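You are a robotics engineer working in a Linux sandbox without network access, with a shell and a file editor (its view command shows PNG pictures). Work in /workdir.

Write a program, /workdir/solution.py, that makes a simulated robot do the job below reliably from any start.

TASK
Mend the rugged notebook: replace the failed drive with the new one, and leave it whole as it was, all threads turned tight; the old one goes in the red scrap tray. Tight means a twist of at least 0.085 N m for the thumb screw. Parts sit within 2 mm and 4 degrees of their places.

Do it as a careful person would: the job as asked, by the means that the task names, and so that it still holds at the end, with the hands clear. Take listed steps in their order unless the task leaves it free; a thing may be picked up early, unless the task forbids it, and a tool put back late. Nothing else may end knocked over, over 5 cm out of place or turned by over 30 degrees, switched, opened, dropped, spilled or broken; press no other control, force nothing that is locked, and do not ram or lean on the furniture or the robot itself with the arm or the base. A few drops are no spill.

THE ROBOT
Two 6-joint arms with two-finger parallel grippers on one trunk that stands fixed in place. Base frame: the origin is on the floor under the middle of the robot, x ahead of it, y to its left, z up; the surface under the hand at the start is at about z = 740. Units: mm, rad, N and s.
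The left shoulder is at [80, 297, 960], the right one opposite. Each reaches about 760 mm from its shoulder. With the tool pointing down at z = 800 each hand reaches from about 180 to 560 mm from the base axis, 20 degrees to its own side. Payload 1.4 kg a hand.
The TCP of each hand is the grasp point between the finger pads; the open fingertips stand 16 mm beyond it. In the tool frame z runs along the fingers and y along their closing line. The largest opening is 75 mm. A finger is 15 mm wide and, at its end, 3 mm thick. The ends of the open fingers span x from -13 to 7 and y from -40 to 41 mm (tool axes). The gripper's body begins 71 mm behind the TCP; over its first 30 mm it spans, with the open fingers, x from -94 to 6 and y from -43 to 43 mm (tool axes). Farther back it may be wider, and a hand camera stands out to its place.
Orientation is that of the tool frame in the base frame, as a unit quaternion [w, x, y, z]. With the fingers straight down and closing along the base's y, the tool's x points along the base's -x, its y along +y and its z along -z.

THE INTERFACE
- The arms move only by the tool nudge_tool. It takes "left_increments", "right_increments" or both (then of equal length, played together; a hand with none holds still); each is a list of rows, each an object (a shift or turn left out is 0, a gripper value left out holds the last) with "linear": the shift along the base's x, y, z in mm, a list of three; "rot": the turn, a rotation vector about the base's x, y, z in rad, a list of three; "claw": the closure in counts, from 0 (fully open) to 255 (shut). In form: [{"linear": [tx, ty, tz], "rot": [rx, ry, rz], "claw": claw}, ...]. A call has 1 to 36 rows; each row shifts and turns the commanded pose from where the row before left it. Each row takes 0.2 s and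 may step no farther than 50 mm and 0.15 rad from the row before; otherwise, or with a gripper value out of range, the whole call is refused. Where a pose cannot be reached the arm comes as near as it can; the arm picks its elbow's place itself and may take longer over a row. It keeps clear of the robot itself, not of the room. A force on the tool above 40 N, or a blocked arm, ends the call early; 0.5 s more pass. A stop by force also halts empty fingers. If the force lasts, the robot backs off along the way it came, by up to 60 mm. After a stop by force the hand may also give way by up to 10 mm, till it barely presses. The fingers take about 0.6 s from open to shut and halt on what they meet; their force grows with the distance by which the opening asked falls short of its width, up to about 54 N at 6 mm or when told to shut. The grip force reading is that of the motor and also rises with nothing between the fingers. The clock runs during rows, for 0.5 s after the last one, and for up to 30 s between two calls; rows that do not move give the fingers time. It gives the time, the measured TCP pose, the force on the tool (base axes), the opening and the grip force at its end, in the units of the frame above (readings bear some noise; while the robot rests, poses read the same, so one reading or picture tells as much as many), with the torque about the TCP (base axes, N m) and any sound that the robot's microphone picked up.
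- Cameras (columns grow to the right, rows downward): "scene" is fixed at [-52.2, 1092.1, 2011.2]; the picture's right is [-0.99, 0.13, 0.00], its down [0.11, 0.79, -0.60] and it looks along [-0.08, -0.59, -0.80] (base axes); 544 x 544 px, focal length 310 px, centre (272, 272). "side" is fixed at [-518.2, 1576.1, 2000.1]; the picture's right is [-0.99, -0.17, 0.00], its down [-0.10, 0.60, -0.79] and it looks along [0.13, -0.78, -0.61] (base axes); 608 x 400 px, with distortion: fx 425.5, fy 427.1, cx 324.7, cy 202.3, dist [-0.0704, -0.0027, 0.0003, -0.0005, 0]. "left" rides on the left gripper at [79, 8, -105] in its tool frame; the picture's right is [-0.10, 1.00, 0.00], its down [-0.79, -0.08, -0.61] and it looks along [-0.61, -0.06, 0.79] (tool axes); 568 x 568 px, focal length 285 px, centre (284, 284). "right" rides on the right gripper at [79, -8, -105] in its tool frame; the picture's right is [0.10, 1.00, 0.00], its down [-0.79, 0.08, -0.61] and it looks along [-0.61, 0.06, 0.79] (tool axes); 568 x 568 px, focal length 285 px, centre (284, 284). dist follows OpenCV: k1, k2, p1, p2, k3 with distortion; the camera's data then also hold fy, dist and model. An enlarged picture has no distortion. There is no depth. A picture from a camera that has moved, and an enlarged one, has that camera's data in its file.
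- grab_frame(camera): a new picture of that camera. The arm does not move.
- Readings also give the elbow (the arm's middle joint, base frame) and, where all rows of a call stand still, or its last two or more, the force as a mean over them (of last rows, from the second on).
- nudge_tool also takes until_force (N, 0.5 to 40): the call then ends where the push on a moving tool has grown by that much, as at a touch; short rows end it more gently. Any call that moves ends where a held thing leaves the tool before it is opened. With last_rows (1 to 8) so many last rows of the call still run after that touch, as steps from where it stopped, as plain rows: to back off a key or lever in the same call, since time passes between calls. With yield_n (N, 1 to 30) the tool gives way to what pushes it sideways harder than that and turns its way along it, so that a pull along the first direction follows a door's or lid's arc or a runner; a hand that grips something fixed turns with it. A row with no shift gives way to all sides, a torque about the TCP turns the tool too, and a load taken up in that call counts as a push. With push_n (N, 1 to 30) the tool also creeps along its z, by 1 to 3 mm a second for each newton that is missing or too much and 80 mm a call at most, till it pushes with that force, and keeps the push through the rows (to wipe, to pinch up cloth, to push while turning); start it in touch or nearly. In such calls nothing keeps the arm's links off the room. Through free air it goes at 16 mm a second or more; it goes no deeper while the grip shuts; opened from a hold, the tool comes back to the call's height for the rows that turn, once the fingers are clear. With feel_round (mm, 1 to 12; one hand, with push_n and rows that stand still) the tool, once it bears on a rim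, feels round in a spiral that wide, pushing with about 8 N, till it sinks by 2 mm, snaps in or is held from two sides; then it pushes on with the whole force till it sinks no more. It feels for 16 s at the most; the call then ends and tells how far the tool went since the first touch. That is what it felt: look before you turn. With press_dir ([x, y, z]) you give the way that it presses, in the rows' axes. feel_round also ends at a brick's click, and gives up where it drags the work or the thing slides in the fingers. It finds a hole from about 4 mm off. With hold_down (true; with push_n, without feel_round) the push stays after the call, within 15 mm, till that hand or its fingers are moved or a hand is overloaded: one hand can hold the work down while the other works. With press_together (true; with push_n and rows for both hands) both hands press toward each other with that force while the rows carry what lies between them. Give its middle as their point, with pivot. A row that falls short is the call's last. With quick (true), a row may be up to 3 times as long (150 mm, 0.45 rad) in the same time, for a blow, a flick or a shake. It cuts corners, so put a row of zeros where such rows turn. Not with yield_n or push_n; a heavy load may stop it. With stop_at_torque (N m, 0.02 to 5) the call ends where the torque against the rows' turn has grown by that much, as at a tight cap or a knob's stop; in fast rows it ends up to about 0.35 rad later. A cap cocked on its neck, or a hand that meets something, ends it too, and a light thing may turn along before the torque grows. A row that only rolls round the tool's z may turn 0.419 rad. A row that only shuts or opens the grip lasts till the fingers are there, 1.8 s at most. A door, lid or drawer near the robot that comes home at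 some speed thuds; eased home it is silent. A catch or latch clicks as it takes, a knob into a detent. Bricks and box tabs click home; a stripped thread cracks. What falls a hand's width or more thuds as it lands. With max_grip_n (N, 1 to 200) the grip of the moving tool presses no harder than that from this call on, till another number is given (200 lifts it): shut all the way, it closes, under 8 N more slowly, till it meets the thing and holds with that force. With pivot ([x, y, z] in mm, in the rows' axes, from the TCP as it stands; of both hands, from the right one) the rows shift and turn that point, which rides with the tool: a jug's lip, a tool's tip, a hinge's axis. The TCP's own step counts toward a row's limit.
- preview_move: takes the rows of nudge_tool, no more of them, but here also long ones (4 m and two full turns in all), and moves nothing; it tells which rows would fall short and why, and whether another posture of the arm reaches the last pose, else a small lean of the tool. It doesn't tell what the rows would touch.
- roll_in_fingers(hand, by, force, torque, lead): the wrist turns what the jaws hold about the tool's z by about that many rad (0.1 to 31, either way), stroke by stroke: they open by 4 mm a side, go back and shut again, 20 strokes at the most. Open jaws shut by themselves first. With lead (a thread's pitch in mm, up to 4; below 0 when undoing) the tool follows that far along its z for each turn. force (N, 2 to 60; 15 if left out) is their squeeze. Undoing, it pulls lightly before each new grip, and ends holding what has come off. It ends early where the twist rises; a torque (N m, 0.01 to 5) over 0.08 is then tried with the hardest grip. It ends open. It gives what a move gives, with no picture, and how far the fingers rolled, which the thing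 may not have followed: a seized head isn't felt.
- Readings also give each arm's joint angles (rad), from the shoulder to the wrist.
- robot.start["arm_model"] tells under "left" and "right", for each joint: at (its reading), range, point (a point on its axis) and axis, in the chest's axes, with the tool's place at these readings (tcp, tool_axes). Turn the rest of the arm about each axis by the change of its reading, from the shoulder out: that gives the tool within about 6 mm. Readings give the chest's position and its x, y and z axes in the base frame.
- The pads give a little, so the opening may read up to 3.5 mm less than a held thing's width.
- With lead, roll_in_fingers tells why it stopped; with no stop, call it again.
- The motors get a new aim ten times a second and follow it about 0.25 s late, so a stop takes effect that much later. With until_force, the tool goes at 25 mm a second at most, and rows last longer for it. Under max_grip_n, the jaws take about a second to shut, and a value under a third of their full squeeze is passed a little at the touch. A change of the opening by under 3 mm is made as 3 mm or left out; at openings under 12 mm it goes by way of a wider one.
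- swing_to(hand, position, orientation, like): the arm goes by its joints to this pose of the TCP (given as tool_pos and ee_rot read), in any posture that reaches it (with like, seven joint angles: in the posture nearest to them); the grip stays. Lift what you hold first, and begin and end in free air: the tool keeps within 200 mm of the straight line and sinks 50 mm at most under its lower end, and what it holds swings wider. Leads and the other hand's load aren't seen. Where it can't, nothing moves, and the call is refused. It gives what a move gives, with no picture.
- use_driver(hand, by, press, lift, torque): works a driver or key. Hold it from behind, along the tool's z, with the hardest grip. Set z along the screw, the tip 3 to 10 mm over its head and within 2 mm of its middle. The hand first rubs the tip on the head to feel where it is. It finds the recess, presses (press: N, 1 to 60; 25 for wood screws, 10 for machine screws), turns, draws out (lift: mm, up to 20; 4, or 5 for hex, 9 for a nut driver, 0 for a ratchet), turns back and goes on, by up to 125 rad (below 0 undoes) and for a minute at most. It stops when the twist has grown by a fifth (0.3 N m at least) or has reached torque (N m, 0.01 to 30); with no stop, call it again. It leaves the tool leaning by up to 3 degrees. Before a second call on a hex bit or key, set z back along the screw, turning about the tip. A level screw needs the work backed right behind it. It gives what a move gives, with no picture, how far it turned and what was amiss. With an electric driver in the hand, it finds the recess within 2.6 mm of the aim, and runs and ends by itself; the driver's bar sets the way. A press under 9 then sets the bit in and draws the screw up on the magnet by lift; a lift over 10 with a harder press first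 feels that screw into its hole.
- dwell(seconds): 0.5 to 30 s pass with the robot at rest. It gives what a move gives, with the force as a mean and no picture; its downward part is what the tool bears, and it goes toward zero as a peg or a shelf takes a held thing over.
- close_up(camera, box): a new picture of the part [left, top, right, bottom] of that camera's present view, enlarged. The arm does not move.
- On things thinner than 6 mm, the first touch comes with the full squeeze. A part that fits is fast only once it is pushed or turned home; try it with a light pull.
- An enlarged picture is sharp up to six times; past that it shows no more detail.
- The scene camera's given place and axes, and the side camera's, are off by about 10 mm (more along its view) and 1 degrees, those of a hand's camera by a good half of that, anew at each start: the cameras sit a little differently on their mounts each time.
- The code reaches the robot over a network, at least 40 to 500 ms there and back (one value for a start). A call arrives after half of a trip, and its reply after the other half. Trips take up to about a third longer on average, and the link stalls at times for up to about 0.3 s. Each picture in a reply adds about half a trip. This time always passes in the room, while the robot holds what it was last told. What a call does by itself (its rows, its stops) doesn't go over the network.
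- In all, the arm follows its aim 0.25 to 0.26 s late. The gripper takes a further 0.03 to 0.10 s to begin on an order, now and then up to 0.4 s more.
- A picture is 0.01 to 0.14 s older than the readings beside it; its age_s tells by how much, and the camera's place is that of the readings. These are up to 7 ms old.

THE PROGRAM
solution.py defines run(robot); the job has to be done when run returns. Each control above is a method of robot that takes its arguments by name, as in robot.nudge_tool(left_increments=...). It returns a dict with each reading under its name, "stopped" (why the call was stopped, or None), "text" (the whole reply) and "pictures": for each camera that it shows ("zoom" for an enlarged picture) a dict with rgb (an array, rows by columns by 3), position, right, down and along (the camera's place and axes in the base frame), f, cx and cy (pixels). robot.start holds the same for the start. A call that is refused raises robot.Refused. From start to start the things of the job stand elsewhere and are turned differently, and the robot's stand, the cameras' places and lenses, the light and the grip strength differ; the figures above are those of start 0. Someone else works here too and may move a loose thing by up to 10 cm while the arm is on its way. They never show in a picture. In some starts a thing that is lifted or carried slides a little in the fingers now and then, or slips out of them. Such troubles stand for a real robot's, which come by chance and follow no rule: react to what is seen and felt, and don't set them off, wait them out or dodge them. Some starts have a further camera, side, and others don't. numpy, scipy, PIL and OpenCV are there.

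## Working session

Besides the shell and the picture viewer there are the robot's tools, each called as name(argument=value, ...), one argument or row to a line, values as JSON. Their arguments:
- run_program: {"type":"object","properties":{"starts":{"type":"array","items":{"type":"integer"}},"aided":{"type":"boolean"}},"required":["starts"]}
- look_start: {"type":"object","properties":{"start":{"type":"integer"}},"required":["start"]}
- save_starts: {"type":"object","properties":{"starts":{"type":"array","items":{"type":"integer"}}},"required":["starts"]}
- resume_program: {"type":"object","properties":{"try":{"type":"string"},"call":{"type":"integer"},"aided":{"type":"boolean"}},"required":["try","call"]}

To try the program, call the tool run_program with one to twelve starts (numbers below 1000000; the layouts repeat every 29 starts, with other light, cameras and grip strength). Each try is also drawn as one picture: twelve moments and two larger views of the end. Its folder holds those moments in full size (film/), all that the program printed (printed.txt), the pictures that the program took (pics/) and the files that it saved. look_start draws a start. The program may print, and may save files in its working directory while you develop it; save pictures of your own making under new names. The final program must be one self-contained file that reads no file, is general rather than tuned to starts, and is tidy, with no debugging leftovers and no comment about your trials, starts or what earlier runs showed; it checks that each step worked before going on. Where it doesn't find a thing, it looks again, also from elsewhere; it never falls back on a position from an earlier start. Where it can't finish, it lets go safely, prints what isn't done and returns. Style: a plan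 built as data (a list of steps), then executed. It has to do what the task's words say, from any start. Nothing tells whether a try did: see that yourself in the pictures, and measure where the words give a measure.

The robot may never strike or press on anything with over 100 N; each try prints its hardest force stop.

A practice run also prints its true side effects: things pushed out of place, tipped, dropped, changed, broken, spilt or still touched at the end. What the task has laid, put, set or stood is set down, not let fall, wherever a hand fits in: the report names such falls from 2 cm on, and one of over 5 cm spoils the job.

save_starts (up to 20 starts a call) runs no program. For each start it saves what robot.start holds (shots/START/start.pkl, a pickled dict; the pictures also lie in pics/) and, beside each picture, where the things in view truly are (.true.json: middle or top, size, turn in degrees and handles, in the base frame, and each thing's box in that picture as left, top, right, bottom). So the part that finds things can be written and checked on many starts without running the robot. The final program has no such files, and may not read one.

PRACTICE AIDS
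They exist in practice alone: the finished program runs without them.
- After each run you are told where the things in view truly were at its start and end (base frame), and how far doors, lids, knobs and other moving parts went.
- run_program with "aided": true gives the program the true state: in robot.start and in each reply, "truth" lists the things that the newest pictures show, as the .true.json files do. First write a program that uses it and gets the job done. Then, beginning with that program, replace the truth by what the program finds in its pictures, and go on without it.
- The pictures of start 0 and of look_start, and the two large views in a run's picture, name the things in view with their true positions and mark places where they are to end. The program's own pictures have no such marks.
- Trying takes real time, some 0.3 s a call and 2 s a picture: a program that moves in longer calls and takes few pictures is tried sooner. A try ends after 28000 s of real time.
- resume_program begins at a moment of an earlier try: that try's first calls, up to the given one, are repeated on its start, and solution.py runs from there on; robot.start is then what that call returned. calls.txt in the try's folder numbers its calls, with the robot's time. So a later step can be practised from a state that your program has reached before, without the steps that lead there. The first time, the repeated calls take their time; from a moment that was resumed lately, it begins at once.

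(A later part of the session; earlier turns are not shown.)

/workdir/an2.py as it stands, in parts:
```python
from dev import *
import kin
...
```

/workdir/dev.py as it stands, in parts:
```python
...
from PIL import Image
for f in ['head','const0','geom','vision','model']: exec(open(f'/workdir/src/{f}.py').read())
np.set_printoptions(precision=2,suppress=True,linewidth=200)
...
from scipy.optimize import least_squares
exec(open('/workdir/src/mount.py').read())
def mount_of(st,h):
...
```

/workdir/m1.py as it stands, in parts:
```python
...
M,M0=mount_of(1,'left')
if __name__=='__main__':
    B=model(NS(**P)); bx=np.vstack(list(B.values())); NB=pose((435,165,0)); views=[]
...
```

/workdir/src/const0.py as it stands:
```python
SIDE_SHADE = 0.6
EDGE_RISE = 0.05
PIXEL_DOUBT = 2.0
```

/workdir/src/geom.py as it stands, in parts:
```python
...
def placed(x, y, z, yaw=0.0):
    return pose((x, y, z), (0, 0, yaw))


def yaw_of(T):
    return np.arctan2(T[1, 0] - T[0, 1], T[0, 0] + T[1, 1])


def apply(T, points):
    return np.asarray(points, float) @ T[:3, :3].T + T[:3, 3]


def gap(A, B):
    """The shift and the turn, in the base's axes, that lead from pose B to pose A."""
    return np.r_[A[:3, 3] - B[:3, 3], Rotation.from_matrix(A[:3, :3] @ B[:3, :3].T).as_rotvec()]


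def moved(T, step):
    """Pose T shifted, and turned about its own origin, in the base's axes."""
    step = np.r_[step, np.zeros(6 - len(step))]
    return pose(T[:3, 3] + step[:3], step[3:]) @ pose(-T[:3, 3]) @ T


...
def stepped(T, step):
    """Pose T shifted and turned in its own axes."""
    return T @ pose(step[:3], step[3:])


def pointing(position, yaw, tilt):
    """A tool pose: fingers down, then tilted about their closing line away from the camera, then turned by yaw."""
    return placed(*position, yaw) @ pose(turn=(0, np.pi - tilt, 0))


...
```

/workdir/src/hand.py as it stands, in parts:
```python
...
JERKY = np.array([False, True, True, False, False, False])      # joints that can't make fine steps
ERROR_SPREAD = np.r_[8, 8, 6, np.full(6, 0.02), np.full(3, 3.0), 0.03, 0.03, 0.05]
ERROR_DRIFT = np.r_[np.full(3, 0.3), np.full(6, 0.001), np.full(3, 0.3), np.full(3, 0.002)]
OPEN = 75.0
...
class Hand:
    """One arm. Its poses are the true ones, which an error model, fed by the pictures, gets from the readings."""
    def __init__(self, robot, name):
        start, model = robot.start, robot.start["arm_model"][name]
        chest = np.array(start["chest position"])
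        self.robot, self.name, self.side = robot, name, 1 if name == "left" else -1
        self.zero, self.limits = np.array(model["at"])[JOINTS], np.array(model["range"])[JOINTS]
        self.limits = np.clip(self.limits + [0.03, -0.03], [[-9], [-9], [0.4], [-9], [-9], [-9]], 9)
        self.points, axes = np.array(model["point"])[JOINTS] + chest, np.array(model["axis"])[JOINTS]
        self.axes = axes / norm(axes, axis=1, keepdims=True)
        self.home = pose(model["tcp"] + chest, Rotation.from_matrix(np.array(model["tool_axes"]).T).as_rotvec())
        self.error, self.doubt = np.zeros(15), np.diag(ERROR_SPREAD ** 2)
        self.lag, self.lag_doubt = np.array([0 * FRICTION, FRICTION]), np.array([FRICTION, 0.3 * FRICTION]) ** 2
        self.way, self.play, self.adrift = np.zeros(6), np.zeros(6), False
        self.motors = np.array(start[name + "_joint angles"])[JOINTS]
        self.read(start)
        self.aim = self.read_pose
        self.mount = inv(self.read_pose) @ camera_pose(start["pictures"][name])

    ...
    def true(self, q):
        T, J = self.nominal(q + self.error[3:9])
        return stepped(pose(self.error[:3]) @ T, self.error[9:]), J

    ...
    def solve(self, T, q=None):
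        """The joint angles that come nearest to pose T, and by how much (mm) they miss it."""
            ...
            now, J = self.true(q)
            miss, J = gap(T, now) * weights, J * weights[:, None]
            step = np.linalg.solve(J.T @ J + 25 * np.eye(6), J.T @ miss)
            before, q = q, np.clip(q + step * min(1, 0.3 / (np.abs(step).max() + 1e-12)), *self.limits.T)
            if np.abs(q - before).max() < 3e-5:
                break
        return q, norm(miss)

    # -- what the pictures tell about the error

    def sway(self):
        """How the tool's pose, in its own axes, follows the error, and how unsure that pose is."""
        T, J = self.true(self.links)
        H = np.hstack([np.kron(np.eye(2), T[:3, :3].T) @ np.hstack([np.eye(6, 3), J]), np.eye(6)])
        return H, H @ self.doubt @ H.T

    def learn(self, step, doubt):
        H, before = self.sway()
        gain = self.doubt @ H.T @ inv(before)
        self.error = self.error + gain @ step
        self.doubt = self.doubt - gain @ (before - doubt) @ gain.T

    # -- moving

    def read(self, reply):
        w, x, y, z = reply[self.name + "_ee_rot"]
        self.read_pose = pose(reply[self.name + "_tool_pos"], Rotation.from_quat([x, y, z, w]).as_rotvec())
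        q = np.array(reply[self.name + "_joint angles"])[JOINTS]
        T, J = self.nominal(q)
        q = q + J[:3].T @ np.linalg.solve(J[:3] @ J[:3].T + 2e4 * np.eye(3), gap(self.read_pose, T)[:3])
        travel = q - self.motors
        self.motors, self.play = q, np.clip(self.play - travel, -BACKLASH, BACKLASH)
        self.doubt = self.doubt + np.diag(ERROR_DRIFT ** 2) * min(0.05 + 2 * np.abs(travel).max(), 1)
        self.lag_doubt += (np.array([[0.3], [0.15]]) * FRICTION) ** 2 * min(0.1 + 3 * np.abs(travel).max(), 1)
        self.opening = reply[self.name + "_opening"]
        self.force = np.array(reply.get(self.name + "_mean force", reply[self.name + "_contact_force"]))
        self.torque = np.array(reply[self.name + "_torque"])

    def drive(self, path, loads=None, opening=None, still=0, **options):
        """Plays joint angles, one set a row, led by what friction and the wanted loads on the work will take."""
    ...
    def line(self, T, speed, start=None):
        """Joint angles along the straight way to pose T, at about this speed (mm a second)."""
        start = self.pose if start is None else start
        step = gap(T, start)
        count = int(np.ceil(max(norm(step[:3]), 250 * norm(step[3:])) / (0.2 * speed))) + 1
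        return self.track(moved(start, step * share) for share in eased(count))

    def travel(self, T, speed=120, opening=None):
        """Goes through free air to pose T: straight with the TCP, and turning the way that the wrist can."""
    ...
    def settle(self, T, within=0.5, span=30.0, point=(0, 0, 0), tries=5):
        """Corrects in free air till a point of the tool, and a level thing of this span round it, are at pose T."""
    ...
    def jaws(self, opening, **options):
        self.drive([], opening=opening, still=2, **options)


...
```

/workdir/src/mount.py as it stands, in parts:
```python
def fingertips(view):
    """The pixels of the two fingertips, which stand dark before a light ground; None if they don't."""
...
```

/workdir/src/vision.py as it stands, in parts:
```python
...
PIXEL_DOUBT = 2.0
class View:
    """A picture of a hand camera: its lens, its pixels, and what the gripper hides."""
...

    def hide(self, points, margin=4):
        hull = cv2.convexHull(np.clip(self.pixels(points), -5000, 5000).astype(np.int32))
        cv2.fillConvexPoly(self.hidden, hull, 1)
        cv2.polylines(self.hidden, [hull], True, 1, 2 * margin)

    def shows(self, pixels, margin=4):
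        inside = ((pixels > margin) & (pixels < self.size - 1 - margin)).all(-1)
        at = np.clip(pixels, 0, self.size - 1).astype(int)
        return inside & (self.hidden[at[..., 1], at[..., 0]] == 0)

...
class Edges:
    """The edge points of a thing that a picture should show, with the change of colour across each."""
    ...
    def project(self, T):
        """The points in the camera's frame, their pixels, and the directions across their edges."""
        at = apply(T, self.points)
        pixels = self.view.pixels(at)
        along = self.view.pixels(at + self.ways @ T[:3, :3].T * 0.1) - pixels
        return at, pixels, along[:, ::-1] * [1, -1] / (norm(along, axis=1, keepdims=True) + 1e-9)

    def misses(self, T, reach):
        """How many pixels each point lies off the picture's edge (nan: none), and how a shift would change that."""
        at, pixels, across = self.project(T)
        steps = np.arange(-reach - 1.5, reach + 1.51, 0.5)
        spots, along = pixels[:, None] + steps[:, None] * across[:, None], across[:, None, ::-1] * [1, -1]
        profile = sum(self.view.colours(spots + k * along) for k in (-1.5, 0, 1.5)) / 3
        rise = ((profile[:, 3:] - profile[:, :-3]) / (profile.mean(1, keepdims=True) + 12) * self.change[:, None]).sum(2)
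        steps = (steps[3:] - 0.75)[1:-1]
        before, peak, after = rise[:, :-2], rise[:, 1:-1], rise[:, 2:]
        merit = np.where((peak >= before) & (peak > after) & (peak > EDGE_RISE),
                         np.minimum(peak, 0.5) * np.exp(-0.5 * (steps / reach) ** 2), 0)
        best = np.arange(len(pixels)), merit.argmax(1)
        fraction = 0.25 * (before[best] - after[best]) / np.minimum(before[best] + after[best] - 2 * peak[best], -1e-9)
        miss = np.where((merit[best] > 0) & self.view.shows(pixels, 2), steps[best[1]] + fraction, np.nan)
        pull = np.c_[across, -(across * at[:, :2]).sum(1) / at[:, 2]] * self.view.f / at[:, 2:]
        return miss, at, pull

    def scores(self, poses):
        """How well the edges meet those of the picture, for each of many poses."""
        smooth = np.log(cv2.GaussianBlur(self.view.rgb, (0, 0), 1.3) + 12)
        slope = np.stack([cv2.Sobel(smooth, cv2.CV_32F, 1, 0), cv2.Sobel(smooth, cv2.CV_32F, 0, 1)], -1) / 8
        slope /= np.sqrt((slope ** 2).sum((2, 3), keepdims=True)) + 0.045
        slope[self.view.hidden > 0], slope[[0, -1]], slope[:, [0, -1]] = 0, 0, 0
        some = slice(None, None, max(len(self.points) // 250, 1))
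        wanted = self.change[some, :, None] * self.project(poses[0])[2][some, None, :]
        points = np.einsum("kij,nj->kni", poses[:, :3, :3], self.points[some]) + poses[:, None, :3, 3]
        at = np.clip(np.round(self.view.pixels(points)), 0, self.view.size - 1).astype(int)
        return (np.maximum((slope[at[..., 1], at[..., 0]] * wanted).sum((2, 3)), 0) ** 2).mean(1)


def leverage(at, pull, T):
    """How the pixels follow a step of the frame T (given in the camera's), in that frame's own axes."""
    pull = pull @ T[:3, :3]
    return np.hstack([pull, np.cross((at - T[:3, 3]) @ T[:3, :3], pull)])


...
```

```bash
cd /workdir && python3 - <<'E'
s=open('src/vision.py').read()
s=s[:s.index('def leverage')].rstrip()+'\n'
s=s.replace('''and how a shift would change that."""''','''and how a step of T would change that."""''')
s=s.replace('''        pull = np.c_[across, -(across * at[:, :2]).sum(1) / at[:, 2]] * self.view.f / at[:, 2:]
        return miss, at, pull
''','''        return miss, self.slopes(T)

    def slopes(self, T):
        at, _, across = self.project(T)
        pull = np.c_[across, -(across * at[:, :2]).sum(1) / at[:, 2]] * self.view.f / at[:, 2:] @ T[:3, :3]
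        return np.hstack([pull, np.cross(self.points, pull)])
''')
s=s[:s.index('    def scores')]+'''    def search(self, T, doubt):
        """The step of pose T, within its doubt, at which the edges meet those of the picture best."""
        some = slice(None, None, max(len(self.points) // 200, 1))
        wanted = self.change[some, :, None] * self.project(T)[2][some, None, :]
        chance, root = np.random.default_rng(0), np.linalg.cholesky(doubt + 1e-10 * np.eye(6))
        best = np.zeros((1, 6))
        for width, kept in ((1.2, 20), (0.5, 10), (0.25, 5), (0.1, 1)):
            tried = np.r_[best, best[chance.integers(len(best), size=1200)] + width * chance.normal(size=(1200, 6))]
            steps = tried @ root.T
            points = self.points[some] @ Rotation.from_rotvec(steps[:, 3:]).as_matrix().transpose(0, 2, 1) + steps[:, None, :3]
            at = np.clip(np.round(self.view.pixels(apply(T, points))), 0, self.view.size - 1).astype(int)
            score = (np.maximum((self.view.slope[at[..., 1], at[..., 0]] * wanted).sum((2, 3)), 0) ** 2).mean(1)
            best = tried[np.argsort(0.001 * (tried ** 2).sum(1) - score)[:kept]]
        return root @ best[0]


def match(view, T, boxes):
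    """Likely places (score, pose) of a thing standing on the bench, from a picture whose camera is at pose T."""
    cell = np.clip(np.ptp(boxes[:, :4]) / 45, 2, 5)
    middle, radius = T[:3, 3] + 120 * T[:3, 2], int(np.abs(boxes[:, :4]).max() * 1.3 / cell) + 3
    xs, ys = (middle[k] + np.arange(-420, 420, cell) for k in (0, 1))
    top = np.median(boxes[:, 5])
    points = apply(inv(T), np.dstack([*np.meshgrid(xs, ys), np.full((len(ys), len(xs)), BENCH + top)]))
    pixels = view.pixels(points)
    seen = view.shows(pixels, 1) & (points[..., 2] > 20)
    picture = np.log(cv2.remap(view.rgb, pixels.astype(np.float32), None, cv2.INTER_LINEAR) + 20)
    sketch, inside = np.full((2 * radius + 1, 2 * radius + 1, 3), MAT, np.float32), np.zeros((2 * radius + 1,) * 2, np.float32)
    for box in boxes[np.argsort(boxes[:, 5], kind="stable")]:
        x0, x1, y0, y1 = np.round(box[:4] / cell + radius + 0.5).astype(int)
        sketch[y0:y1, x0:x1], inside[y0:y1, x0:x1] = box[6:9], 1
    sketch, inside = np.log(cv2.GaussianBlur(sketch, (0, 0), 0.8) + 20), cv2.dilate(inside, np.ones((7, 7)))
    layers = [seen.astype(np.float32), *(picture[..., k] * seen for k in range(3)), (picture ** 2).sum(2) * seen]
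    spectra, found = [fft.rfft2(layer) for layer in layers], []
    for yaw in np.radians(np.arange(-180, 180, 6)):
        turn = cv2.getRotationMatrix2D((radius, radius), -np.degrees(yaw), 1)
        mask, shape = (cv2.warpAffine(image, turn, inside.shape, borderMode=cv2.BORDER_REPLICATE) for image in (inside, sketch))
        kernels = [np.conj(fft.rfft2(kernel, seen.shape)) for kernel in
                   (mask, *(shape[..., k] * mask for k in range(3)), (shape ** 2).sum(2) * mask)]

        def total(*pairs):
            return fft.irfft2(sum(spectra[a] * kernels[b] for a, b in pairs), seen.shape)

        count = np.maximum(total((0, 0)), 1)
        ours, theirs = (np.array([total(pair[::way]) for pair in ((1, 0), (2, 0), (3, 0))]) for way in (1, -1))
        shared = total((1, 1), (2, 2), (3, 3)) - (ours * theirs).sum(0) / count
        spreads = (total((4, 0)) - (ours ** 2).sum(0) / count) + (total((0, 4)) - (theirs ** 2).sum(0) / count)
        score = 2 * shared / (spreads + 0.02 * count) * np.minimum(count / mask.sum() / 0.7, 1)
        row, column = np.unravel_index(score.argmax(), score.shape)
        found.append((score.max(), placed(xs[(column + radius) % len(xs)], ys[(row + radius) % len(ys)], BENCH, yaw)))
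    return sorted(found, key=lambda pair: -pair[0])
'''
s=s.replace('''    def hide(self''','''    @cached_property
    def slope(self):
        """Which way each colour rises at each pixel; about as long at faint edges as at strong ones."""
        smooth = np.log(cv2.GaussianBlur(self.rgb, (0, 0), 1.3) + 12)
        slope = np.stack([cv2.Sobel(smooth, cv2.CV_32F, 1, 0), cv2.Sobel(smooth, cv2.CV_32F, 0, 1)], -1) / 8
        slope[self.hidden > 0], slope[[0, -1]], slope[:, [0, -1]] = 0, 0, 0
        return slope / (np.sqrt((slope ** 2).sum((2, 3), keepdims=True)) + 0.045)

    def hide(self''')
s+='\n\n'+open('src/mount.py').read()
open('src/vision.py','w').write(s)
h=open('src/hand.py').read()
a=h.index('    # -- what the pictures tell'); b=h.index('    # -- moving')
h=h[:a]+'''    def sway(self):
        """How the tool's pose, in its own axes, follows the error."""
        T, J = self.true(self.links)
        return np.hstack([np.kron(np.eye(2), T[:3, :3].T) @ np.hstack([np.eye(6, 3), J]), np.eye(6)])

'''+h[b:]
h=h.replace('self.error, self.doubt = np.zeros(15), np.diag(ERROR_SPREAD ** 2)','self.error, self.wander = np.zeros(15), ERROR_SPREAD ** 2')
h=h.replace('self.doubt = self.doubt + np.diag(ERROR_DRIFT ** 2) * min','self.wander = self.wander + ERROR_DRIFT ** 2 * min')
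h=h.replace('np.r_[8, 8, 6,','np.r_[5, 5, 5,')
open('src/hand.py','w').write(h)
E
rm src/mount.py src/const0.py
cat > src/head.py <<'E'
from functools import cached_property
from itertools import product

import cv2
import numpy as np
from numpy.linalg import inv, norm
from scipy import fft
from scipy.ndimage import map_coordinates
from scipy.optimize import least_squares
from scipy.spatial.transform import Rotation
E
cat >> src/geom.py <<'E'


def carried(T):
    """The step, in its own axes, of a frame that rides at pose T on another, for each step of that other."""
    back = T[:3, :3].T
    return np.block([[back, -back @ np.cross(np.eye(3), T[:3, 3])], [0 * back, back]])
E
cat > src/model.py <<'E'
# ---------------------------------------------------------------- the things, as boxes

BENCH = 740.0
MAT, ALLOY, DARK, BLACK, GAP = (68, 108, 142), (132, 135, 142), (68, 70, 68), (36, 36, 38), (20, 20, 20)
WHITE, CREAM, YELLOW, WOOD, RED = (200, 200, 198), (212, 202, 158), (228, 204, 45), (196, 142, 84), (165, 38, 38)
SOFT = 0


def box(x, y, z, colour, sharp=1):
    """A number for x or y stands for plus and minus it; one for z for a flat label."""
    x, y = (span if np.ndim(span) else (-span, span) for span in (x, y))
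    return [*sorted(x), *sorted(y), *(z if np.ndim(z) else (z, z + 0.1)), *colour, sharp]


SIDES = (1, -1)
SHAPES = {name: np.array(boxes, float) for name, boxes in {
    "bench": [box(2000, 2000, (-20, 0), MAT, SOFT)],
    "notebook": [
        *(box(107, (s * 119.7, s * 145.2), (6, 47.6), ALLOY) for s in SIDES),
        *(box(x, 119.7, (6, 47.6), ALLOY) for x in ((88.7, 107), (-44.2, -36.3), (-107, -100))),
        *(box((-100, -44.2), (s * 107.2, s * 119.7), (6, 47.6), ALLOY) for s in SIDES),
        *(box((a * 90.5, a * 109.5), (b * 128.5, b * 147.5), (6, 56), BLACK, SOFT) for a in SIDES for b in SIDES),
        box((90.6, 104), (37, 83.2), 47.6, CREAM), box(100, 120, (6, 25), GAP, SOFT), box(118, 156, (0, 6), DARK, SOFT)],
    "cover": [
        box(61, 118, (0, 4.8), DARK), box((-37.2, -14.8), (-100.1, -43.8), 4.8, WHITE), box(5.9, 31.6, (4.8, 13.2), BLACK),
        box((-50, -12), (62, 112), 4.8, DARK, SOFT), *(box((40, 60), (s * 78, s * 98), (0, 12), DARK, SOFT) for s in SIDES)],
    "battery": [
        box(26, 105, (0, 27.8), DARK), box(7.3, 61.4, 27.8, YELLOW),
        *(box((26, 46), (s * 36.1, s * 54), (19.8, 23.4), DARK) for s in SIDES)],
}.items()}
SEATS = {"cover": placed(26.2, 0, 43), "battery": placed(-72, 0, 28)}


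def gripper(opening):
    """The corners of the convex pieces of the gripper, in the tool's frame."""
    tip = [(x, y, z) for x, wide, z in ((7, 3.5, 17), (-7, 3.5, 17), (7, 8, -15), (-34, 8, -15)) for y in (0, wide)]
    root = tip[4:] + [(7, 0, -62), (-94, 0, -62), (7, 30, -52), (-94, 30, -52), (7, 30, -75)]
    fingers = [(np.array(piece) + [0, opening / 2, 0]) * [1, side, 1] for piece in (tip, root) for side in SIDES]
    return fingers + [np.array(list(product((8, -94), (60, -60), (-56, -130))), float)]
E
cat > src/world.py <<'E'
# ---------------------------------------------------------------- what is known of the hands and the things

FLAT = np.array([1, 1, 0, 0, 0, 1])


class Part:
    def __init__(self, name, boxes, slot):
        self.name, self.boxes, self.slot = name, boxes, slot
        self.at, self.hand = None, None     # its pose: in the tool's frame while a hand holds it

    @property
    def pose(self):
        return self.hand.pose @ self.at if self.hand else self.at


class World:
    """The hands' errors and the things' poses, with one joint doubt (covariance) that each picture narrows."""

    def __init__(self, robot):
        self.robot, self.hands = robot, [Hand(robot, "left"), Hand(robot, "right")]
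        self.slots = {hand: slice(15 * k, 15 * k + 15) for k, hand in enumerate(self.hands)}
        self.parts = {name: Part(name, boxes, slice(30 + 6 * k, 36 + 6 * k)) for k, (name, boxes) in enumerate(SHAPES.items())}
        self.size = 30 + 6 * len(SHAPES)
        self.doubt = np.zeros((self.size, self.size))
        self.parts["bench"].at = placed(0, 0, BENCH)

    def own(self, part):
        return np.eye(self.size)[part.slot]

    def riding(self, hand, T):
        """How a frame at pose T in the tool's follows the errors."""
        return carried(T) @ hand.sway() @ np.eye(self.size)[self.slots[hand]]

    def relative(self, part, hand):
        """A thing's pose in the tool's frame, and how that follows the errors."""
        if part.hand:
            return part.at, self.own(part)
        T = inv(hand.pose) @ part.at
        return T, self.own(part) - self.riding(hand, T)

    def age(self):
        for hand, slot in self.slots.items():
            self.doubt[slot, slot] += np.diag(hand.wander)
            hand.wander = np.zeros(15)

    def define(self, part, T, follows, spread, hand=None):
        """Gives a thing a new pose, whose error follows the others' and has a spread of its own."""
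        self.age()
        change = np.eye(self.size)
        change[part.slot] = follows
        self.doubt = change @ self.doubt @ change.T
        self.doubt[part.slot, part.slot] += np.diag(np.square(spread))
        part.at, part.hand = T, hand

    def seat(self, part, spread=(0.8, 0.8, 0.3, 0.003, 0.003, 0.008)):
        notebook = self.parts["notebook"]
        self.define(part, notebook.at @ SEATS[part.name], carried(SEATS[part.name]) @ self.own(notebook), spread)

    def attach(self, part, hand):
        self.define(part, *self.relative(part, hand), (1.0, 1.0, 1.0, 0.015, 0.015, 0.015), hand)

    def stand(self, part, spread=(1.5, 1.5, 0.2, 0.002, 0.002, 0.02)):
        """A held thing now stands on the bench."""
        T, follows = part.pose, self.own(part) + self.riding(part.hand, part.at)
        self.define(part, placed(*T[:2, 3], BENCH, yaw_of(T)), FLAT[:, None] * follows, spread)

    def shift(self, step):
        for hand, slot in self.slots.items():
            hand.error = hand.error + step[slot]
        for part in self.parts.values():
            if part.at is not None:
                part.at = stepped(part.at, step[part.slot])

    def snapshot(self):
        return self.doubt.copy(), [hand.error for hand in self.hands], [(part.at, part.hand) for part in self.parts.values()]

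    def restore(self, snapshot):
        self.doubt = snapshot[0].copy()
        for hand, error in zip(self.hands, snapshot[1]):
            hand.error = error
        for part, (part.at, part.hand) in zip(self.parts.values(), snapshot[2]):
            pass

    # -- pictures

    def view(self, hand):
        view = View(self.robot.grab_frame(camera=hand.name)["pictures"][hand.name])
        for piece in gripper(hand.opening):
            view.hide(apply(inv(hand.mount), piece), 5)
        return view

    def outline(self, hand, view):
        """The edges that this hand's picture should show, thing by thing."""
        poses = {part: inv(hand.mount) @ self.relative(part, hand)[0]
                 for part in self.parts.values() if part.at is not None and part.hand in (None, hand)}
        scene = [(part.boxes, T) for part, T in poses.items()]
        edges = {part: Edges(view, part.boxes, T, scene) for part, T in poses.items()}
        return {part: these for part, these in edges.items() if len(these.points) >= 12}

    def fit(self, hand, view):
        """Fits hand and things to the picture; gives for each thing in view the share of its edges that are met."""
        self.age()
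        total, unsure, camera = np.zeros(self.size), self.doubt, inv(hand.mount)
        for part, edges in sorted(self.outline(hand, view).items(), key=lambda pair: -len(pair[1].points)):
            T, follows = self.relative(part, hand)
            slopes, doubt = edges.slopes(camera @ T), follows @ unsure @ follows.T
            if np.sqrt((slopes @ doubt * slopes).sum(1).mean()) > 2:
                step = edges.search(camera @ T, doubt)
                knowledge = follows.T @ slopes.T @ slopes / len(slopes) * 10
                unsure = np.linalg.solve(np.eye(self.size) + unsure @ knowledge @ follows, unsure)
                self.shift(unsure @ knowledge @ step)
                total += unsure @ knowledge @ step
        for reaches in ((5, 4, 3), (2, 2)):
            outline = self.outline(hand, view)
            if not outline:
                return {}
            for reach in reaches:
                misses, slopes = [], []
                for part, edges in outline.items():
                    T, follows = self.relative(part, hand)
                    miss, slope = edges.misses(camera @ T, reach)
                    misses.append(miss)
                    slopes.append(slope @ follows)
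                found = np.isfinite(np.concatenate(misses))
                miss, slope, step = np.concatenate(misses)[found], np.concatenate(slopes)[found], np.zeros(self.size)
                for width in (reach, reach / 2, reach / 4):
                    weighted = slope.T / (1 + ((miss - slope @ step) / max(width, 0.5)) ** 2) ** 2 / PIXEL_DOUBT ** 2
                    doubt = np.linalg.solve(np.eye(self.size) + self.doubt @ weighted @ slope, self.doubt)
                    step = doubt @ weighted @ (miss + slope @ total) - total
                self.shift(step)
                total += step
        self.doubt = (doubt + doubt.T) / 2
        return {part: (np.abs(miss - slope @ step) < 1).mean() for part, miss, slope in zip(outline, misses, slopes)}

    def suppose(self, part, T, hand):
        """Puts a thing on the bench at pose T, as this hand's picture suggests: known beside the hand, not by itself."""
        follows = FLAT[:, None] * self.riding(hand, inv(hand.pose) @ T)
        self.define(part, T, follows, (4, 4, 0.2, 0.002, 0.002, 0.05))
E
cat > src/job.py <<'E'
# ---------------------------------------------------------------- the skills

class Job(World):
    def calibrate(self, hand):
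        """Finds how the camera truly sits on the gripper, from the fingertips before the wall."""
        hand.travel(pointing((380, 300 * hand.side, 1080), 0, 1.15), 200)
        rays, tips = [], []
        for opening in (25, OPEN):
            hand.jaws(opening)
            hand.drive([], still=2)
            view = View(self.robot.close_up(camera=hand.name, box=[150, 130, 430, 410])["pictures"]["zoom"])
            rays.append(view.rays(fingertips(view))[:, :2])
            tips.append([(6, side * (hand.opening / 2 + 1.57), 15.5) for side in (-1, 1)])

        def misses(step):
            at = apply(inv(moved(hand.mount, step)), np.concatenate(tips))
            return np.r_[1400 * (at[:, :2] / at[:, 2:] - np.concatenate(rays)).ravel(), step[:3] / 6, step[3:] / 0.01]

        hand.mount = moved(hand.mount, least_squares(misses, np.zeros(6)).x)

    def find(self, part, hand, view):
        """Looks for a thing anywhere on the bench in this picture."""
        self.age()
        before, best = self.snapshot(), (0.5, None)
        guesses = []
        for score, T in match(view, hand.pose @ hand.mount, self.sketch(part)):
            if len(guesses) < 3 and all(norm(gap(T, other) * [1, 1, 1, 1, 1, 60]) > 25 for other in guesses):
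                guesses.append(T)
                self.suppose(part, T, hand)
                if part.name == "notebook":
                    for name in ("cover", "battery"):
                        self.seat(self.parts[name])
                met = self.fit(hand, view)
                note("guess", part.name, score, T[:2, 3], yaw_of(T), met)
                best = max(best, (met.get(part, 0), self.snapshot()), key=lambda pair: pair[0])
                self.restore(before)
        self.restore(best[1] or before)
        return best[1] is not None

    def sketch(self, part):
        if part.name != "notebook":
            return part.boxes
        lids = [SHAPES[name] + np.r_[np.repeat(SEATS[name][:3, 3], 2), np.zeros(4)] for name in ("cover", "battery")]
        return np.vstack([part.boxes, *lids])

    def look(self, hand):
        view = self.view(hand)
        met = self.fit(hand, view)
        note("look", met)
        return met
E
cat > devhead.py <<'E'
import pickle, base64, zlib, time
np.set_printoptions(precision=2, suppress=True, linewidth=220)
def _f(a):
    if isinstance(a, dict): return ' '.join(f'{getattr(k,"name",k)}:{_f(v)}' for k, v in a.items())
    if isinstance(a, (float, np.floating)): return f'{a:.2f}'
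    return str(a)
class Spy:
    n = 0
    log = []
    def __init__(s, robot): s._r = robot; s.start = robot.start; s.Refused = robot.Refused
    def __getattr__(s, k):
        def call(**kw):
            r = getattr(s._r, k)(**kw); Spy.n += 1
            Spy.log.append((Spy.n, k, kw, {a: b for a, b in r.items() if a != 'pictures'}))
            if r.get('stopped'): note('STOP', r['stopped'][:150])
            extra = [a for a in r if 'sound' in a or 'reach' in a or 'heard' in a]
            if extra: note('EXTRA', {a: r[a] for a in extra})
            return r
        return call
def note(*a): print(f'[{Spy.n}]', *map(_f, a))
def dump(job):
    hs = [{k: v for k, v in h.__dict__.items() if k != 'robot'} for h in job.hands]
    ps = {n: {**{k: v for k, v in p.__dict__.items() if k not in ('boxes', 'hand', 'slot')}, 'hand': p.hand and p.hand.name, 'slot': p.slot} for n, p in job.parts.items()}
    return pickle.loads(pickle.dumps(dict(n=Spy.n, hands=hs, parts=ps, doubt=job.doubt, memo=getattr(job, 'memo', None))))
def load(robot, d, cls=None):
    job = object.__new__(cls or Job); job.robot = robot; job.hands = []
    for h in d['hands']:
        H = object.__new__(Hand); H.__dict__.update(pickle.loads(pickle.dumps(h))); H.robot = robot; job.hands.append(H)
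    job.slots = {hand: slice(15 * k, 15 * k + 15) for k, hand in enumerate(job.hands)}
    job.parts = {name: Part(name, boxes, slice(30 + 6 * k, 36 + 6 * k)) for k, (name, boxes) in enumerate(SHAPES.items())}
    job.size = 30 + 6 * len(SHAPES); M = np.zeros((job.size, len(d['doubt']))); M[:30, :30] = np.eye(30)
    for n, p in d['parts'].items():
        if n in job.parts:
            P = job.parts[n]; M[P.slot, p['slot']] = np.eye(6)
            P.__dict__.update({k: v for k, v in p.items() if k not in ('hand', 'slot')}); P.hand = {None: None, 'left': job.hands[0], 'right': job.hands[1]}[p['hand']]
    job.doubt = M @ d['doubt'] @ M.T; job.memo = d.get('memo'); Spy.n = d['n']
    return job
MARKS = {}
VIEWS = {}
def mark(job, name): MARKS[name] = dump(job); note('== mark', name)
_view = World.view
def _spied_view(self, hand):
    v = _view(self, hand); VIEWS[Spy.n] = (hand.name, dump(self)); return v
World.view = _spied_view
def flush(): pickle.dump(dict(log=Spy.log, marks=MARKS, views=VIEWS), open('log.pkl', 'wb'))
E
cat > build.py <<'E'
# build.py [try mark] : src + devhead + e.py -> solution.py (dev); e.py defines main(job)
import sys,pickle,base64,zlib,os
SRC=['head','model0','geom','model','hand','vision','world','job']
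def source(): return '\n\n'.join(open(f'/workdir/src/{f}.py').read() for f in SRC if os.path.exists(f'/workdir/src/{f}.py'))
if __name__=='__main__':
    s=source()+'\n\n'+open('/workdir/devhead.py').read()+open('/workdir/e.py').read(); state='None'
    if len(sys.argv)>2:
        d=pickle.load(open(f'/workdir/runs/{sys.argv[1]}/log.pkl','rb'))['marks'][sys.argv[2]]; print('resume at call',d['n'])
        state=repr(base64.b64encode(zlib.compress(pickle.dumps(d))))
    s+=f'''
STATE={state}
def run(robot):
    robot=Spy(robot)
    job=load(robot,pickle.loads(zlib.decompress(base64.b64decode(STATE)))) if STATE else Job(robot)
    try: main(job)
    except Exception:
        import traceback; print(traceback.format_exc())
    mark(job,'end'); flush()
'''
    compile(s,'solution.py','exec'); open('/workdir/solution.py','w').write(s)
E
cat > e.py <<'E'
def main(job):
    L,R=job.hands; P=job.parts
    R.travel(pointing((250,-300,1000),0,0),200)
    job.calibrate(L)
    L.travel(pointing((380,200,1000),0,.1),200)
    t=time.process_time()
    note('found',job.find(P['notebook'],L,job.view(L)),time.process_time()-t)
    nb=P['notebook'].at; note(nb[:3,3],yaw_of(nb))
    for p,yaw,tilt in [((-50,0,130),0,.25),((-72,0,110),-1.57,.3),((-72,0,110),1.2,.2)]:
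        L.travel(nb@pointing(p,yaw,tilt)); t=time.process_time(); T=L.pose; job.look(L); nb=P['notebook'].at; note(nb[:3,3],yaw_of(nb),gap(L.pose,T)*[1,1,1,57,57,57],time.process_time()-t)
    mark(job,'seen')
    rng=np.random.default_rng(0)
    for k in range(10):
        T=P['notebook'].at@pointing(np.array([-72,0,90])+rng.normal(size=3)*[15,30,8],-1.57+rng.normal()*.2,.3)
        if k%2: L.travel(T)
        else: L.drive(L.line(T,60),still=1)
        e=[gap(T,L.pose)]; n=Spy.n; m=L.settle(T,.5,100); note('first',e[0]*[1,1,1,57,57,57],'calls',Spy.n-n,m,gap(T,L.pose)*[1,1,1,57,57,57])
        if k%3==0: T=L.pose; job.look(L); note('   vis',gap(L.pose,T)*[1,1,1,57,57,57])
    note(L.lag*1000)
E
python3 build.py
```

```text
(no output)
```

run_program(
  starts=[1],
)

```text
start 1: the program ran to its end; ended at 119 s after 77 calls; force stops 0; side effects: none; picture: runs/010_start1/film.png
truly, at the start (base frame, mm): service cover middle [461.0, 165.0, 789.0], turned -90.0 degrees; drive middle [290.0, -130.0, 750.0], turned -110.0 degrees; clip-in battery middle [373.0, 165.0, 782.0], turned -90.0 degrees; thumb screw middle [511.0, 253.0, 786.0], turned -90.0 degrees; thumb screw middle [511.0, 77.0, 786.0], turned -90.0 degrees; red scrap tray top [548.0, -148.0, 744.0], turned -107.0 degrees; rugged notebook middle [435.0, 165.0, 771.0], turned -90.0 degrees; screw block middle [410.0, -100.0, 748.0], turned -90.0 degrees; steel thumb nut middle [281.0, -365.0, 757.0], turned 90.0 degrees; cooler clip middle [329.0, -365.0, 762.0], turned -90.0 degrees; red scrap tray middle [548.0, -148.0, 752.0], turned -107.0 degrees; notebook leaflet middle [678.0, 206.0, 873.0], turned -90.0 degrees; cooler clip middle [329.0, -410.0, 762.0], turned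 -90.0 degrees
truly, at the end (base frame, mm): service cover middle [461.0, 165.0, 789.0], turned -90.0 degrees; drive middle [290.0, -130.0, 750.0], turned -110.0 degrees; clip-in battery middle [373.0, 165.0, 782.0], turned -90.0 degrees; thumb screw middle [511.0, 77.0, 786.0], turned -90.0 degrees; red scrap tray top [548.0, -148.0, 744.0], turned -107.0 degrees; rugged notebook middle [435.0, 165.0, 771.0], turned -90.0 degrees; steel thumb nut middle [281.0, -365.0, 757.0], turned 90.0 degrees; cooler clip middle [329.0, -365.0, 762.0], turned -90.0 degrees; steel thumb nut middle [281.0, -411.0, 757.0], turned 90.0 degrees; cooler clip middle [329.0, -410.0, 762.0], turned -90.0 degrees; screw block middle [410.0, -100.0, 748.0], turned -90.0 degrees; steel thumb nut middle [281.0, -457.0, 757.0], turned 90.0 degrees; parts block middle [305.0, -435.0, 746.0], turned -90.0 degrees; beeper middle [329.0, -455.0, 754.0], turned -90.0 degrees; steel thumb nut middle [281.0, -503.0, 757.0], turned 90.0 degrees; notebook leaflet middle [678.0, 206.0, 873.0], turned -90.0 degrees
[10] guess notebook 1.20 [ 202.52 -169.  ] -2.41 
[10] guess notebook 1.09 [122.52 -59.  ] -2.62 
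[10] guess notebook 0.71 [437.52 156.  ] 0.00 notebook:0.97 cover:0.99 battery:0.96
[10] found True 0.33
[10] [435.5  163.22 740.  ] 0.01
[12] look notebook:0.78 cover:1.00 battery:0.68
[12] [432.02 161.63 740.  ] -0.03 [-3.36  1.16 -0.5   0.4   0.02 -1.95] 0.19
[14] look notebook:0.77 cover:0.89 battery:0.95
[14] [432.96 165.22 740.  ] -0.02 [ 0.97  2.37 -0.66  1.03  0.67 -0.08] 0.27
[17] look notebook:0.89 cover:0.99 battery:0.80
[17] [432.92 165.7  740.  ] -0.02 [ 1.91  2.15  0.1  -0.08 -0.11  0.73] 0.21
[17] == mark seen
[24] first [ 0.35 -0.56  0.18 -0.04 -0.13 -0.42] calls 5 0.99 [-0.96  0.16 -0.45 -0.11  0.13  0.04]
[25] look notebook:0.75 cover:0.85 battery:0.97
[25]    vis [ 0.06  1.27  0.38  0.09 -0.07 -0.24]
[31] first [-3.09 -1.3  -1.75  0.14  0.35 -0.05] calls 5 1.13 [-0.93  0.46 -1.05  0.21  0.58  0.01]
[37] first [-1.54 -0.4  -0.69  0.36  0.21 -0.47] calls 5 0.74 [-0.35 -0.43 -0.49  0.05 -0.11  0.27]
[43] first [ 1.05 -1.85  2.94 -0.29 -0.27 -0.13] calls 5 2.45 [ 1.86 -1.58 -0.24 -0.26 -0.22 -0.08]
[44] look notebook:0.96 cover:0.92 battery:0.79
[44]    vis [-1.18  0.89 -0.31  0.04 -0.02  0.58]
[50] first [-0.72  2.36  0.77  0.2   0.21  0.23] calls 5 0.77 [ 0.71 -0.15 -0.93  0.01 -0.02 -0.03]
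[54] first [ 0.52  1.35  1.28 -0.07  0.1   0.22] calls 3 0.40 [-0.24  0.25 -0.7   0.18 -0.03 -0.02]
[60] first [ 1.57 -0.63  2.81  0.01 -0.37 -0.12] calls 5 0.55 [ 0.15 -0.49  0.56 -0.12 -0.12  0.06]
[61] look notebook:0.92 cover:0.77 battery:0.63
[61]    vis [ 0.16 -0.52 -0.22 -0.01  0.16  0.08]
[67] first [-0.74 -0.51 -0.45  0.24 -0.15 -0.06] calls 5 0.89 [ 0.37 -0.79 -0.26  0.16 -0.06  0.01]
[73] first [-0.62  0.65 -1.68 -0.24  0.27  0.06] calls 5 1.85 [-1.28  1.31 -0.46  0.06 -0.02  0.14]
[76] first [ 0.46 -0.38 -0.68  0.21 -0.03  0.36] calls 2 0.35 [-0.15  0.22 -0.73  0.1   0.19 -0.02]
[77] look notebook:0.90 cover:0.91 battery:0.64
[77]    vis [-0.35 -0.12  0.05  0.05  0.01 -0.08]
[77] [[ 7.39  2.51 -7.1  -2.75  4.2  12.93]
 [ 5.81 10.23  7.28  4.02  6.27  4.54]]
[77] == mark end
```

```bash
cd /workdir && sed -i 's|score = 2 \* shared / (spreads + 0.02 \* count)|score = 2 * shared / (spreads + 0.02 * mask.sum())|' src/vision.py && cat > dev.py <<'E'
import glob,json,os,sys
from PIL import Image
import build
exec(build.source()); exec(open('/workdir/devhead.py').read())
def loadpic(fn):
    c=json.load(open(fn[:-4]+'.json')); c['rgb']=np.array(Image.open(fn).convert('RGB')); return c
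def runlog(run): return pickle.load(open(f'/workdir/runs/{run}/log.pkl','rb'))
def save(im,fn='/tmp/a.png'): Image.fromarray(np.ascontiguousarray(im)).save(fn)
def getview(run,n,log=None):
    log=log or runlog(run); h,d=log['views'][n]; job=load(None,d); hand=job.hands[h=='right']
    v=View(loadpic(glob.glob(f'/workdir/runs/{run}/pics/{n:03d}_*.png')[0]))
    for piece in gripper(hand.opening): v.hide(apply(inv(hand.mount),piece),int(5*v.f/285))
    return job,hand,v
def bright(rgb): return np.clip(255*(np.clip(rgb,0,255)/255)**0.7,0,255).astype(np.uint8)
def overlay(job,hand,view,k=2,sets=None):
    im=cv2.resize(bright(view.rgb),None,fx=k,fy=k,interpolation=cv2.INTER_CUBIC)
    im[cv2.resize(view.hidden,None,fx=k,fy=k)>0,2]//=2
    sets=sets if sets is not None else [(e,inv(hand.mount)@job.relative(p,hand)[0]) for p,e in job.outline(hand,view).items()]
    for e,T in sets:
        for p,m in zip(e.project(T)[1],e.misses(T,2)[0]):
            col=(255,0,0) if not np.isfinite(m) else (0,255,0) if abs(m)<.6 else (255,200,0)
            cv2.circle(im,tuple(np.round(((p+.5)*k-.5)*16).astype(int)),16,col,-1,cv2.LINE_AA,4)
    return im[::-1,::-1]
def ortho(view,T,z,x0,x1,y0,y1,k=4):
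    X,Y=np.meshgrid(np.arange(x1,x0,-1/k),np.arange(y1,y0,-1/k),indexing='ij')
    P=apply(T,np.dstack([X,Y,np.full_like(X,z)])); px=view.pixels(P).astype(np.float32)
    return cv2.remap(bright(view.rgb),px[...,0],px[...,1],cv2.INTER_CUBIC)
def gridded(im,x0,x1,y0,y1,k,grid=10):
    im=im.copy()
    for x in range(int(np.ceil(x0/grid))*grid,x1,grid):
        r=int(round((x1-x)*k)); cv2.putText(im,str(x),(0,r+4),0,.35,(255,0,255))
        for y in range(int(np.ceil(y0/grid))*grid,y1,grid):
            c=int(round((y1-y)*k)); cv2.drawMarker(im,(c,r),(255,0,255),cv2.MARKER_CROSS,4,1)
    for y in range(int(np.ceil(y0/grid))*grid,y1,grid):
        if k*grid>=35 or y%(2*grid)==0: cv2.putText(im,str(y),(int((y1-y)*k)-10,10),0,.35,(255,0,255))
    return im
E
cat > an.py <<'E'
from dev import *
L=runlog('010_start1'); job=load(None,L['marks']['seen']); h=job.hands[0]; aim=h.aim; h.error[:]=0; q0=h.motors; c0=h.solve(aim,q0)[0]
np.set_printoptions(precision=1)
for n,k,kw,r in L['log']:
    if n<=17 or k!='nudge_tool' or n>56: continue
    for row in kw['left_increments']: aim=moved(aim,np.r_[row['linear'],row.get('rot',[0,0,0])])
    h.read(r); c=h.solve(aim,h.motors)[0]
    print(n,len(kw['left_increments']),'dc',(c-c0)*1e3,'dq',(h.motors-q0)*1e3,'lag',(c-h.motors)*1e3); c0=c; q0=h.motors
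ims=[]
for n in (12,61):
    job,hand,v=getview('010_start1',n,L); print(_f(job.fit(hand,v))); ims.append(overlay(job,hand,v)[250:,100:1000])
    for p in('cover','battery'): print(gap(inv(job.parts['notebook'].at)@job.parts[p].at,SEATS[p])*[1,1,1,57,57,57])
save(np.hstack(ims))
E
sed -i 's/^from dev import \*/exec(open("dev.py").read())/' an.py; python3 an.py
```

```text
18 36 dc [   20.7   -20.    108.7  -330.   -304.2 -1809.9] dq [   18.    -43.3   109.8  -328.   -290.5 -1794. ] lag [ 8.8 10.   4.1  1.9 -6.8 -3.7]
19 24 dc [   1.8   34.8  -47.8  128.9 -179.7 -924.5] dq [   3.2   37.8  -35.3  126.9 -179.6 -917.1] lag [  7.3   7.   -8.5   4.   -6.9 -11.1]
20 3 dc [  1.3  -0.    0.  -17.7  -0.4  -6.2] dq [  1.5   0.2  -0.8  -9.1  -0.3 -16.8] lag [ 7.   6.9 -7.7 -4.7 -7.  -0.5]
21 3 dc [-16.4   0.2  -0.8  18.1  -0.5  23.1] dq [-6.9  0.2  0.1 14.  -1.1 12. ] lag [-2.5  6.9 -8.5 -0.6 -6.5 10.6]
22 3 dc [ 16.    0.2  -0.  -11.1  15.9   0.3] dq [ 5.5  0.5 -1.  -1.1  3.3  1.8] lag [  8.    6.6  -7.5 -10.6   6.1   9.1]
23 3 dc [  0.9   0.5  -0.9  -3.2 -15.2 -13.4] dq [ 1.7 -0.7 -2.1 -2.8 -7.4 -3.8] lag [  7.2   7.8  -6.4 -11.   -1.7  -0.5]
24 3 dc [-16.4   0.   -2.1  13.6  15.3   0.2] dq [-5.9  1.2 -0.9 -0.3  9.4 -0.1] lag [-3.3  6.6 -7.5  2.8  4.1 -0.2]
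26 6 dc [-26.6 -92.2  91.  -55.6  17.  161.6] dq [-34.2 -72.7  71.3 -39.9  15.6 144.1] lag [  4.2 -12.9  12.1 -12.9   5.5  17.4]
27 3 dc [18.9 21.7  6.2 -1.3  0.4  6. ] dq [12.7  1.5  4.8 -2.5  1.7  6.8] lag [ 10.4   7.3  13.6 -11.7   4.2  16.5]
28 3 dc [ 0.6 -0.  -0.1 17.4 -9.4 -0.1] dq [ 3.  -0.3 10.5  3.7 -1.6  5. ] lag [ 8.   7.6  3.   1.9 -3.7 11.4]
29 3 dc [-12.9 -21.7 -17.7 -17.9  -0.6 -16.5] dq [-6.1 -3.3 -3.3 -6.3 -1.4 -7. ] lag [  1.2 -10.9 -11.4  -9.7  -2.8   1.9]
30 3 dc [-1.9 -0.1  0.3 -5.2  9.4 -0.2] dq [-1.2 -1.7 -0.1 -9.3  1.6  0. ] lag [  0.5  -9.3 -11.   -5.6   5.    1.7]
31 3 dc [-0.7 -1.7 -0.1 15.2  0.9  0.1] dq [-0.5 -3.1  0.3  3.4  1.3  0. ] lag [  0.3  -7.9 -11.5   6.2   4.6   1.8]
32 7 dc [151.1 122.4 -69.1 -28.  -17.2 -43.6] dq [138.8 104.  -68.  -22.  -12.4 -39.9] lag [ 12.6  10.5 -12.6   0.2  -0.2  -1.9]
33 3 dc [ 4.7 -0.1  0.1 14.1 11.2 -3.5] dq [ 3.5  1.6 -1.9  4.5  1.7 -4. ] lag [ 13.8   8.7 -10.7   9.8   9.3  -1.3]
34 3 dc [ 1.3  1.6 -1.9  3.3  2.8  0.2] dq [ 8.5  0.   0.1  5.  10.3 -0. ] lag [  6.7  10.3 -12.6   8.    1.9  -1.1]
35 3 dc [-17.5   0.   -0.  -10.8 -11.4  18.7] dq [-9.2  0.6 -1.1  0.4 -7.9  5.1] lag [ -1.7   9.8 -11.5  -3.2  -1.7  12.6]
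36 3 dc [ -2.8   0.6  -1.   -1.1  -0.5 -19.1] dq [-6.1  0.6 -1.9 -0.3 -0.4 -5. ] lag [  1.6   9.7 -10.6  -4.   -1.8  -1.5]
37 3 dc [14.4  0.6 -1.9 13.5 -0.5  0.2] dq [ 4.7  0.6 -0.   2.7 -3.4 -7. ] lag [ 11.3   9.7 -12.5   6.8   1.2   5.6]
38 6 dc [ -66.2 -110.8  175.1  -16.3  -24.9 -215.7] dq [ -59.6  -84.6  156.   -11.   -21.2 -209. ] lag [  4.6 -16.5   6.6   1.5  -2.6  -1.1]
39 3 dc [ 15.7  -6.6 -27.1  13.3  -2.2  16.8] dq [ 6.4 -9.  -6.   8.8  0.3  1.9] lag [ 13.9 -14.1 -14.5   6.   -5.   13.7]
40 3 dc [ 1.9 -0.1 -0.  -8.  -2.2  0.6] dq [ 0.2 -3.7 -2.5  0.2 -3.1  0. ] lag [ 15.6 -10.5 -12.   -2.2  -4.1  14.2]
41 3 dc [ 1.4 25.3 21.6 -3.   0.2  0.3] dq [ 3.7  1.7  2.5 -0.2  0.2  1. ] lag [13.3 13.1  7.1 -5.  -4.1 13.6]
42 3 dc [-15.9  -0.4  -0.   11.5  10.    0.4] dq [-5.8  0.3  1.6  8.5  4.9 -0.1] lag [ 3.1 12.5  5.5 -2.   1.1 14.1]
43 3 dc [ -1.4   0.3   1.6 -15.3  -9.9  -0. ] dq [-2.6  1.   2.9 -6.5 -2.3  0.1] lag [  4.4  11.8   4.2 -10.9  -6.6  13.9]
45 10 dc [ -21.5   32.8 -121.8  -21.8   53.3  340.1] dq [ -16.6   35.3 -103.8  -30.6   44.3  340.8] lag [ -0.6   9.3 -13.8  -2.1   2.4  13.2]
46 3 dc [ -4.6   0.1  -0.   12.9   1.2 -17.6] dq [-6.   4.6 -2.8  4.1  0.5 -6.9] lag [  0.9   4.7 -11.1   6.7   3.1   2.4]
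47 3 dc [ 17.3 -28.2  22.4   4.5   0.7  17.1] dq [11.2 -5.9  4.4  2.5  1.9  8.1] lag [  7.  -17.5   7.    8.7   1.9  11.4]
48 3 dc [-16.9   0.2   0.   -0.1 -10.4 -13.8] dq [-9.3 -7.2  5.8  6.  -4.9 -1. ] lag [ -0.6 -10.2   1.1   2.6  -3.7  -1.3]
49 3 dc [ -0.5  -7.2   5.8 -16.4  10.   -2.7] dq [ -1.6  -6.9   7.2 -10.8   2.8  -0.1] lag [  0.4 -10.5  -0.2  -3.    3.6  -3.9]
50 3 dc [ 13.9  29.7 -25.5  15.3   1.   -2.6] dq [  7.1   7.6 -12.6   9.8   1.   -2. ] lag [  7.2  11.7 -13.    2.5   3.6  -4.4]
51 7 dc [-172.5    4.2   56.9   38.7  -52.6 -305.3] dq [-159.8    5.9   40.8   30.6  -43.6 -303.9] lag [-5.4 10.   3.1 10.6 -5.5 -5.8]
52 3 dc [-5.3  0.1  0.2 -0.4 -1.6 -1.4] dq [-8.2  3.1  0.7  2.5  0.1 -6.9] lag [-2.5  6.9  2.5  7.7 -7.2 -0.3]
53 3 dc [ 15.7 -29.9 -22.3   6.6  -1.9  17.9] dq [  6.2  -4.8 -16.3  19.8  -0.7   1.9] lag [  7.  -18.2  -3.5  -5.5  -8.4  15.7]
54 3 dc [  1.7  29.5  18.1 -14.5  -1.5   4.7] dq [  1.   -1.5   9.4 -13.1  -4.4   5.1] lag [ 7.7 12.9  5.2 -6.9 -5.5 15.3]
55 8 dc [  96.4  106.1 -155.    92.7  -10.6 -182.1] dq [  95.2  111.4 -139.7   81.7  -12.6 -166.1] lag [  8.8   7.6 -10.1   4.   -3.4  -0.7]
56 3 dc [  1.1 -33.4  -4.6   3.8  11.3  -1. ] dq [  4.7 -14.8  -0.1   2.4   5.1   0.1] lag [  5.3 -11.  -14.6   5.5   2.8  -1.9]
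notebook:0.10 cover:0.19 battery:0.02
[ 0.2 -0.1 -0.   0.  -0.  -0.1]
[ 0.1  0.1  0.   0.  -0.   0. ]Traceback (most recent call last):
  File "/workdir/an.py", line 11, in <module>
    job,hand,v=getview('010_start1',n,L); print(_f(job.fit(hand,v))); ims.append(overlay(job,hand,v)[250:,100:1000])
               ~~~~~~~^^^^^^^^^^^^^^^^^^
  File "<string>", line 11, in getview
IndexError: list index out of range
```

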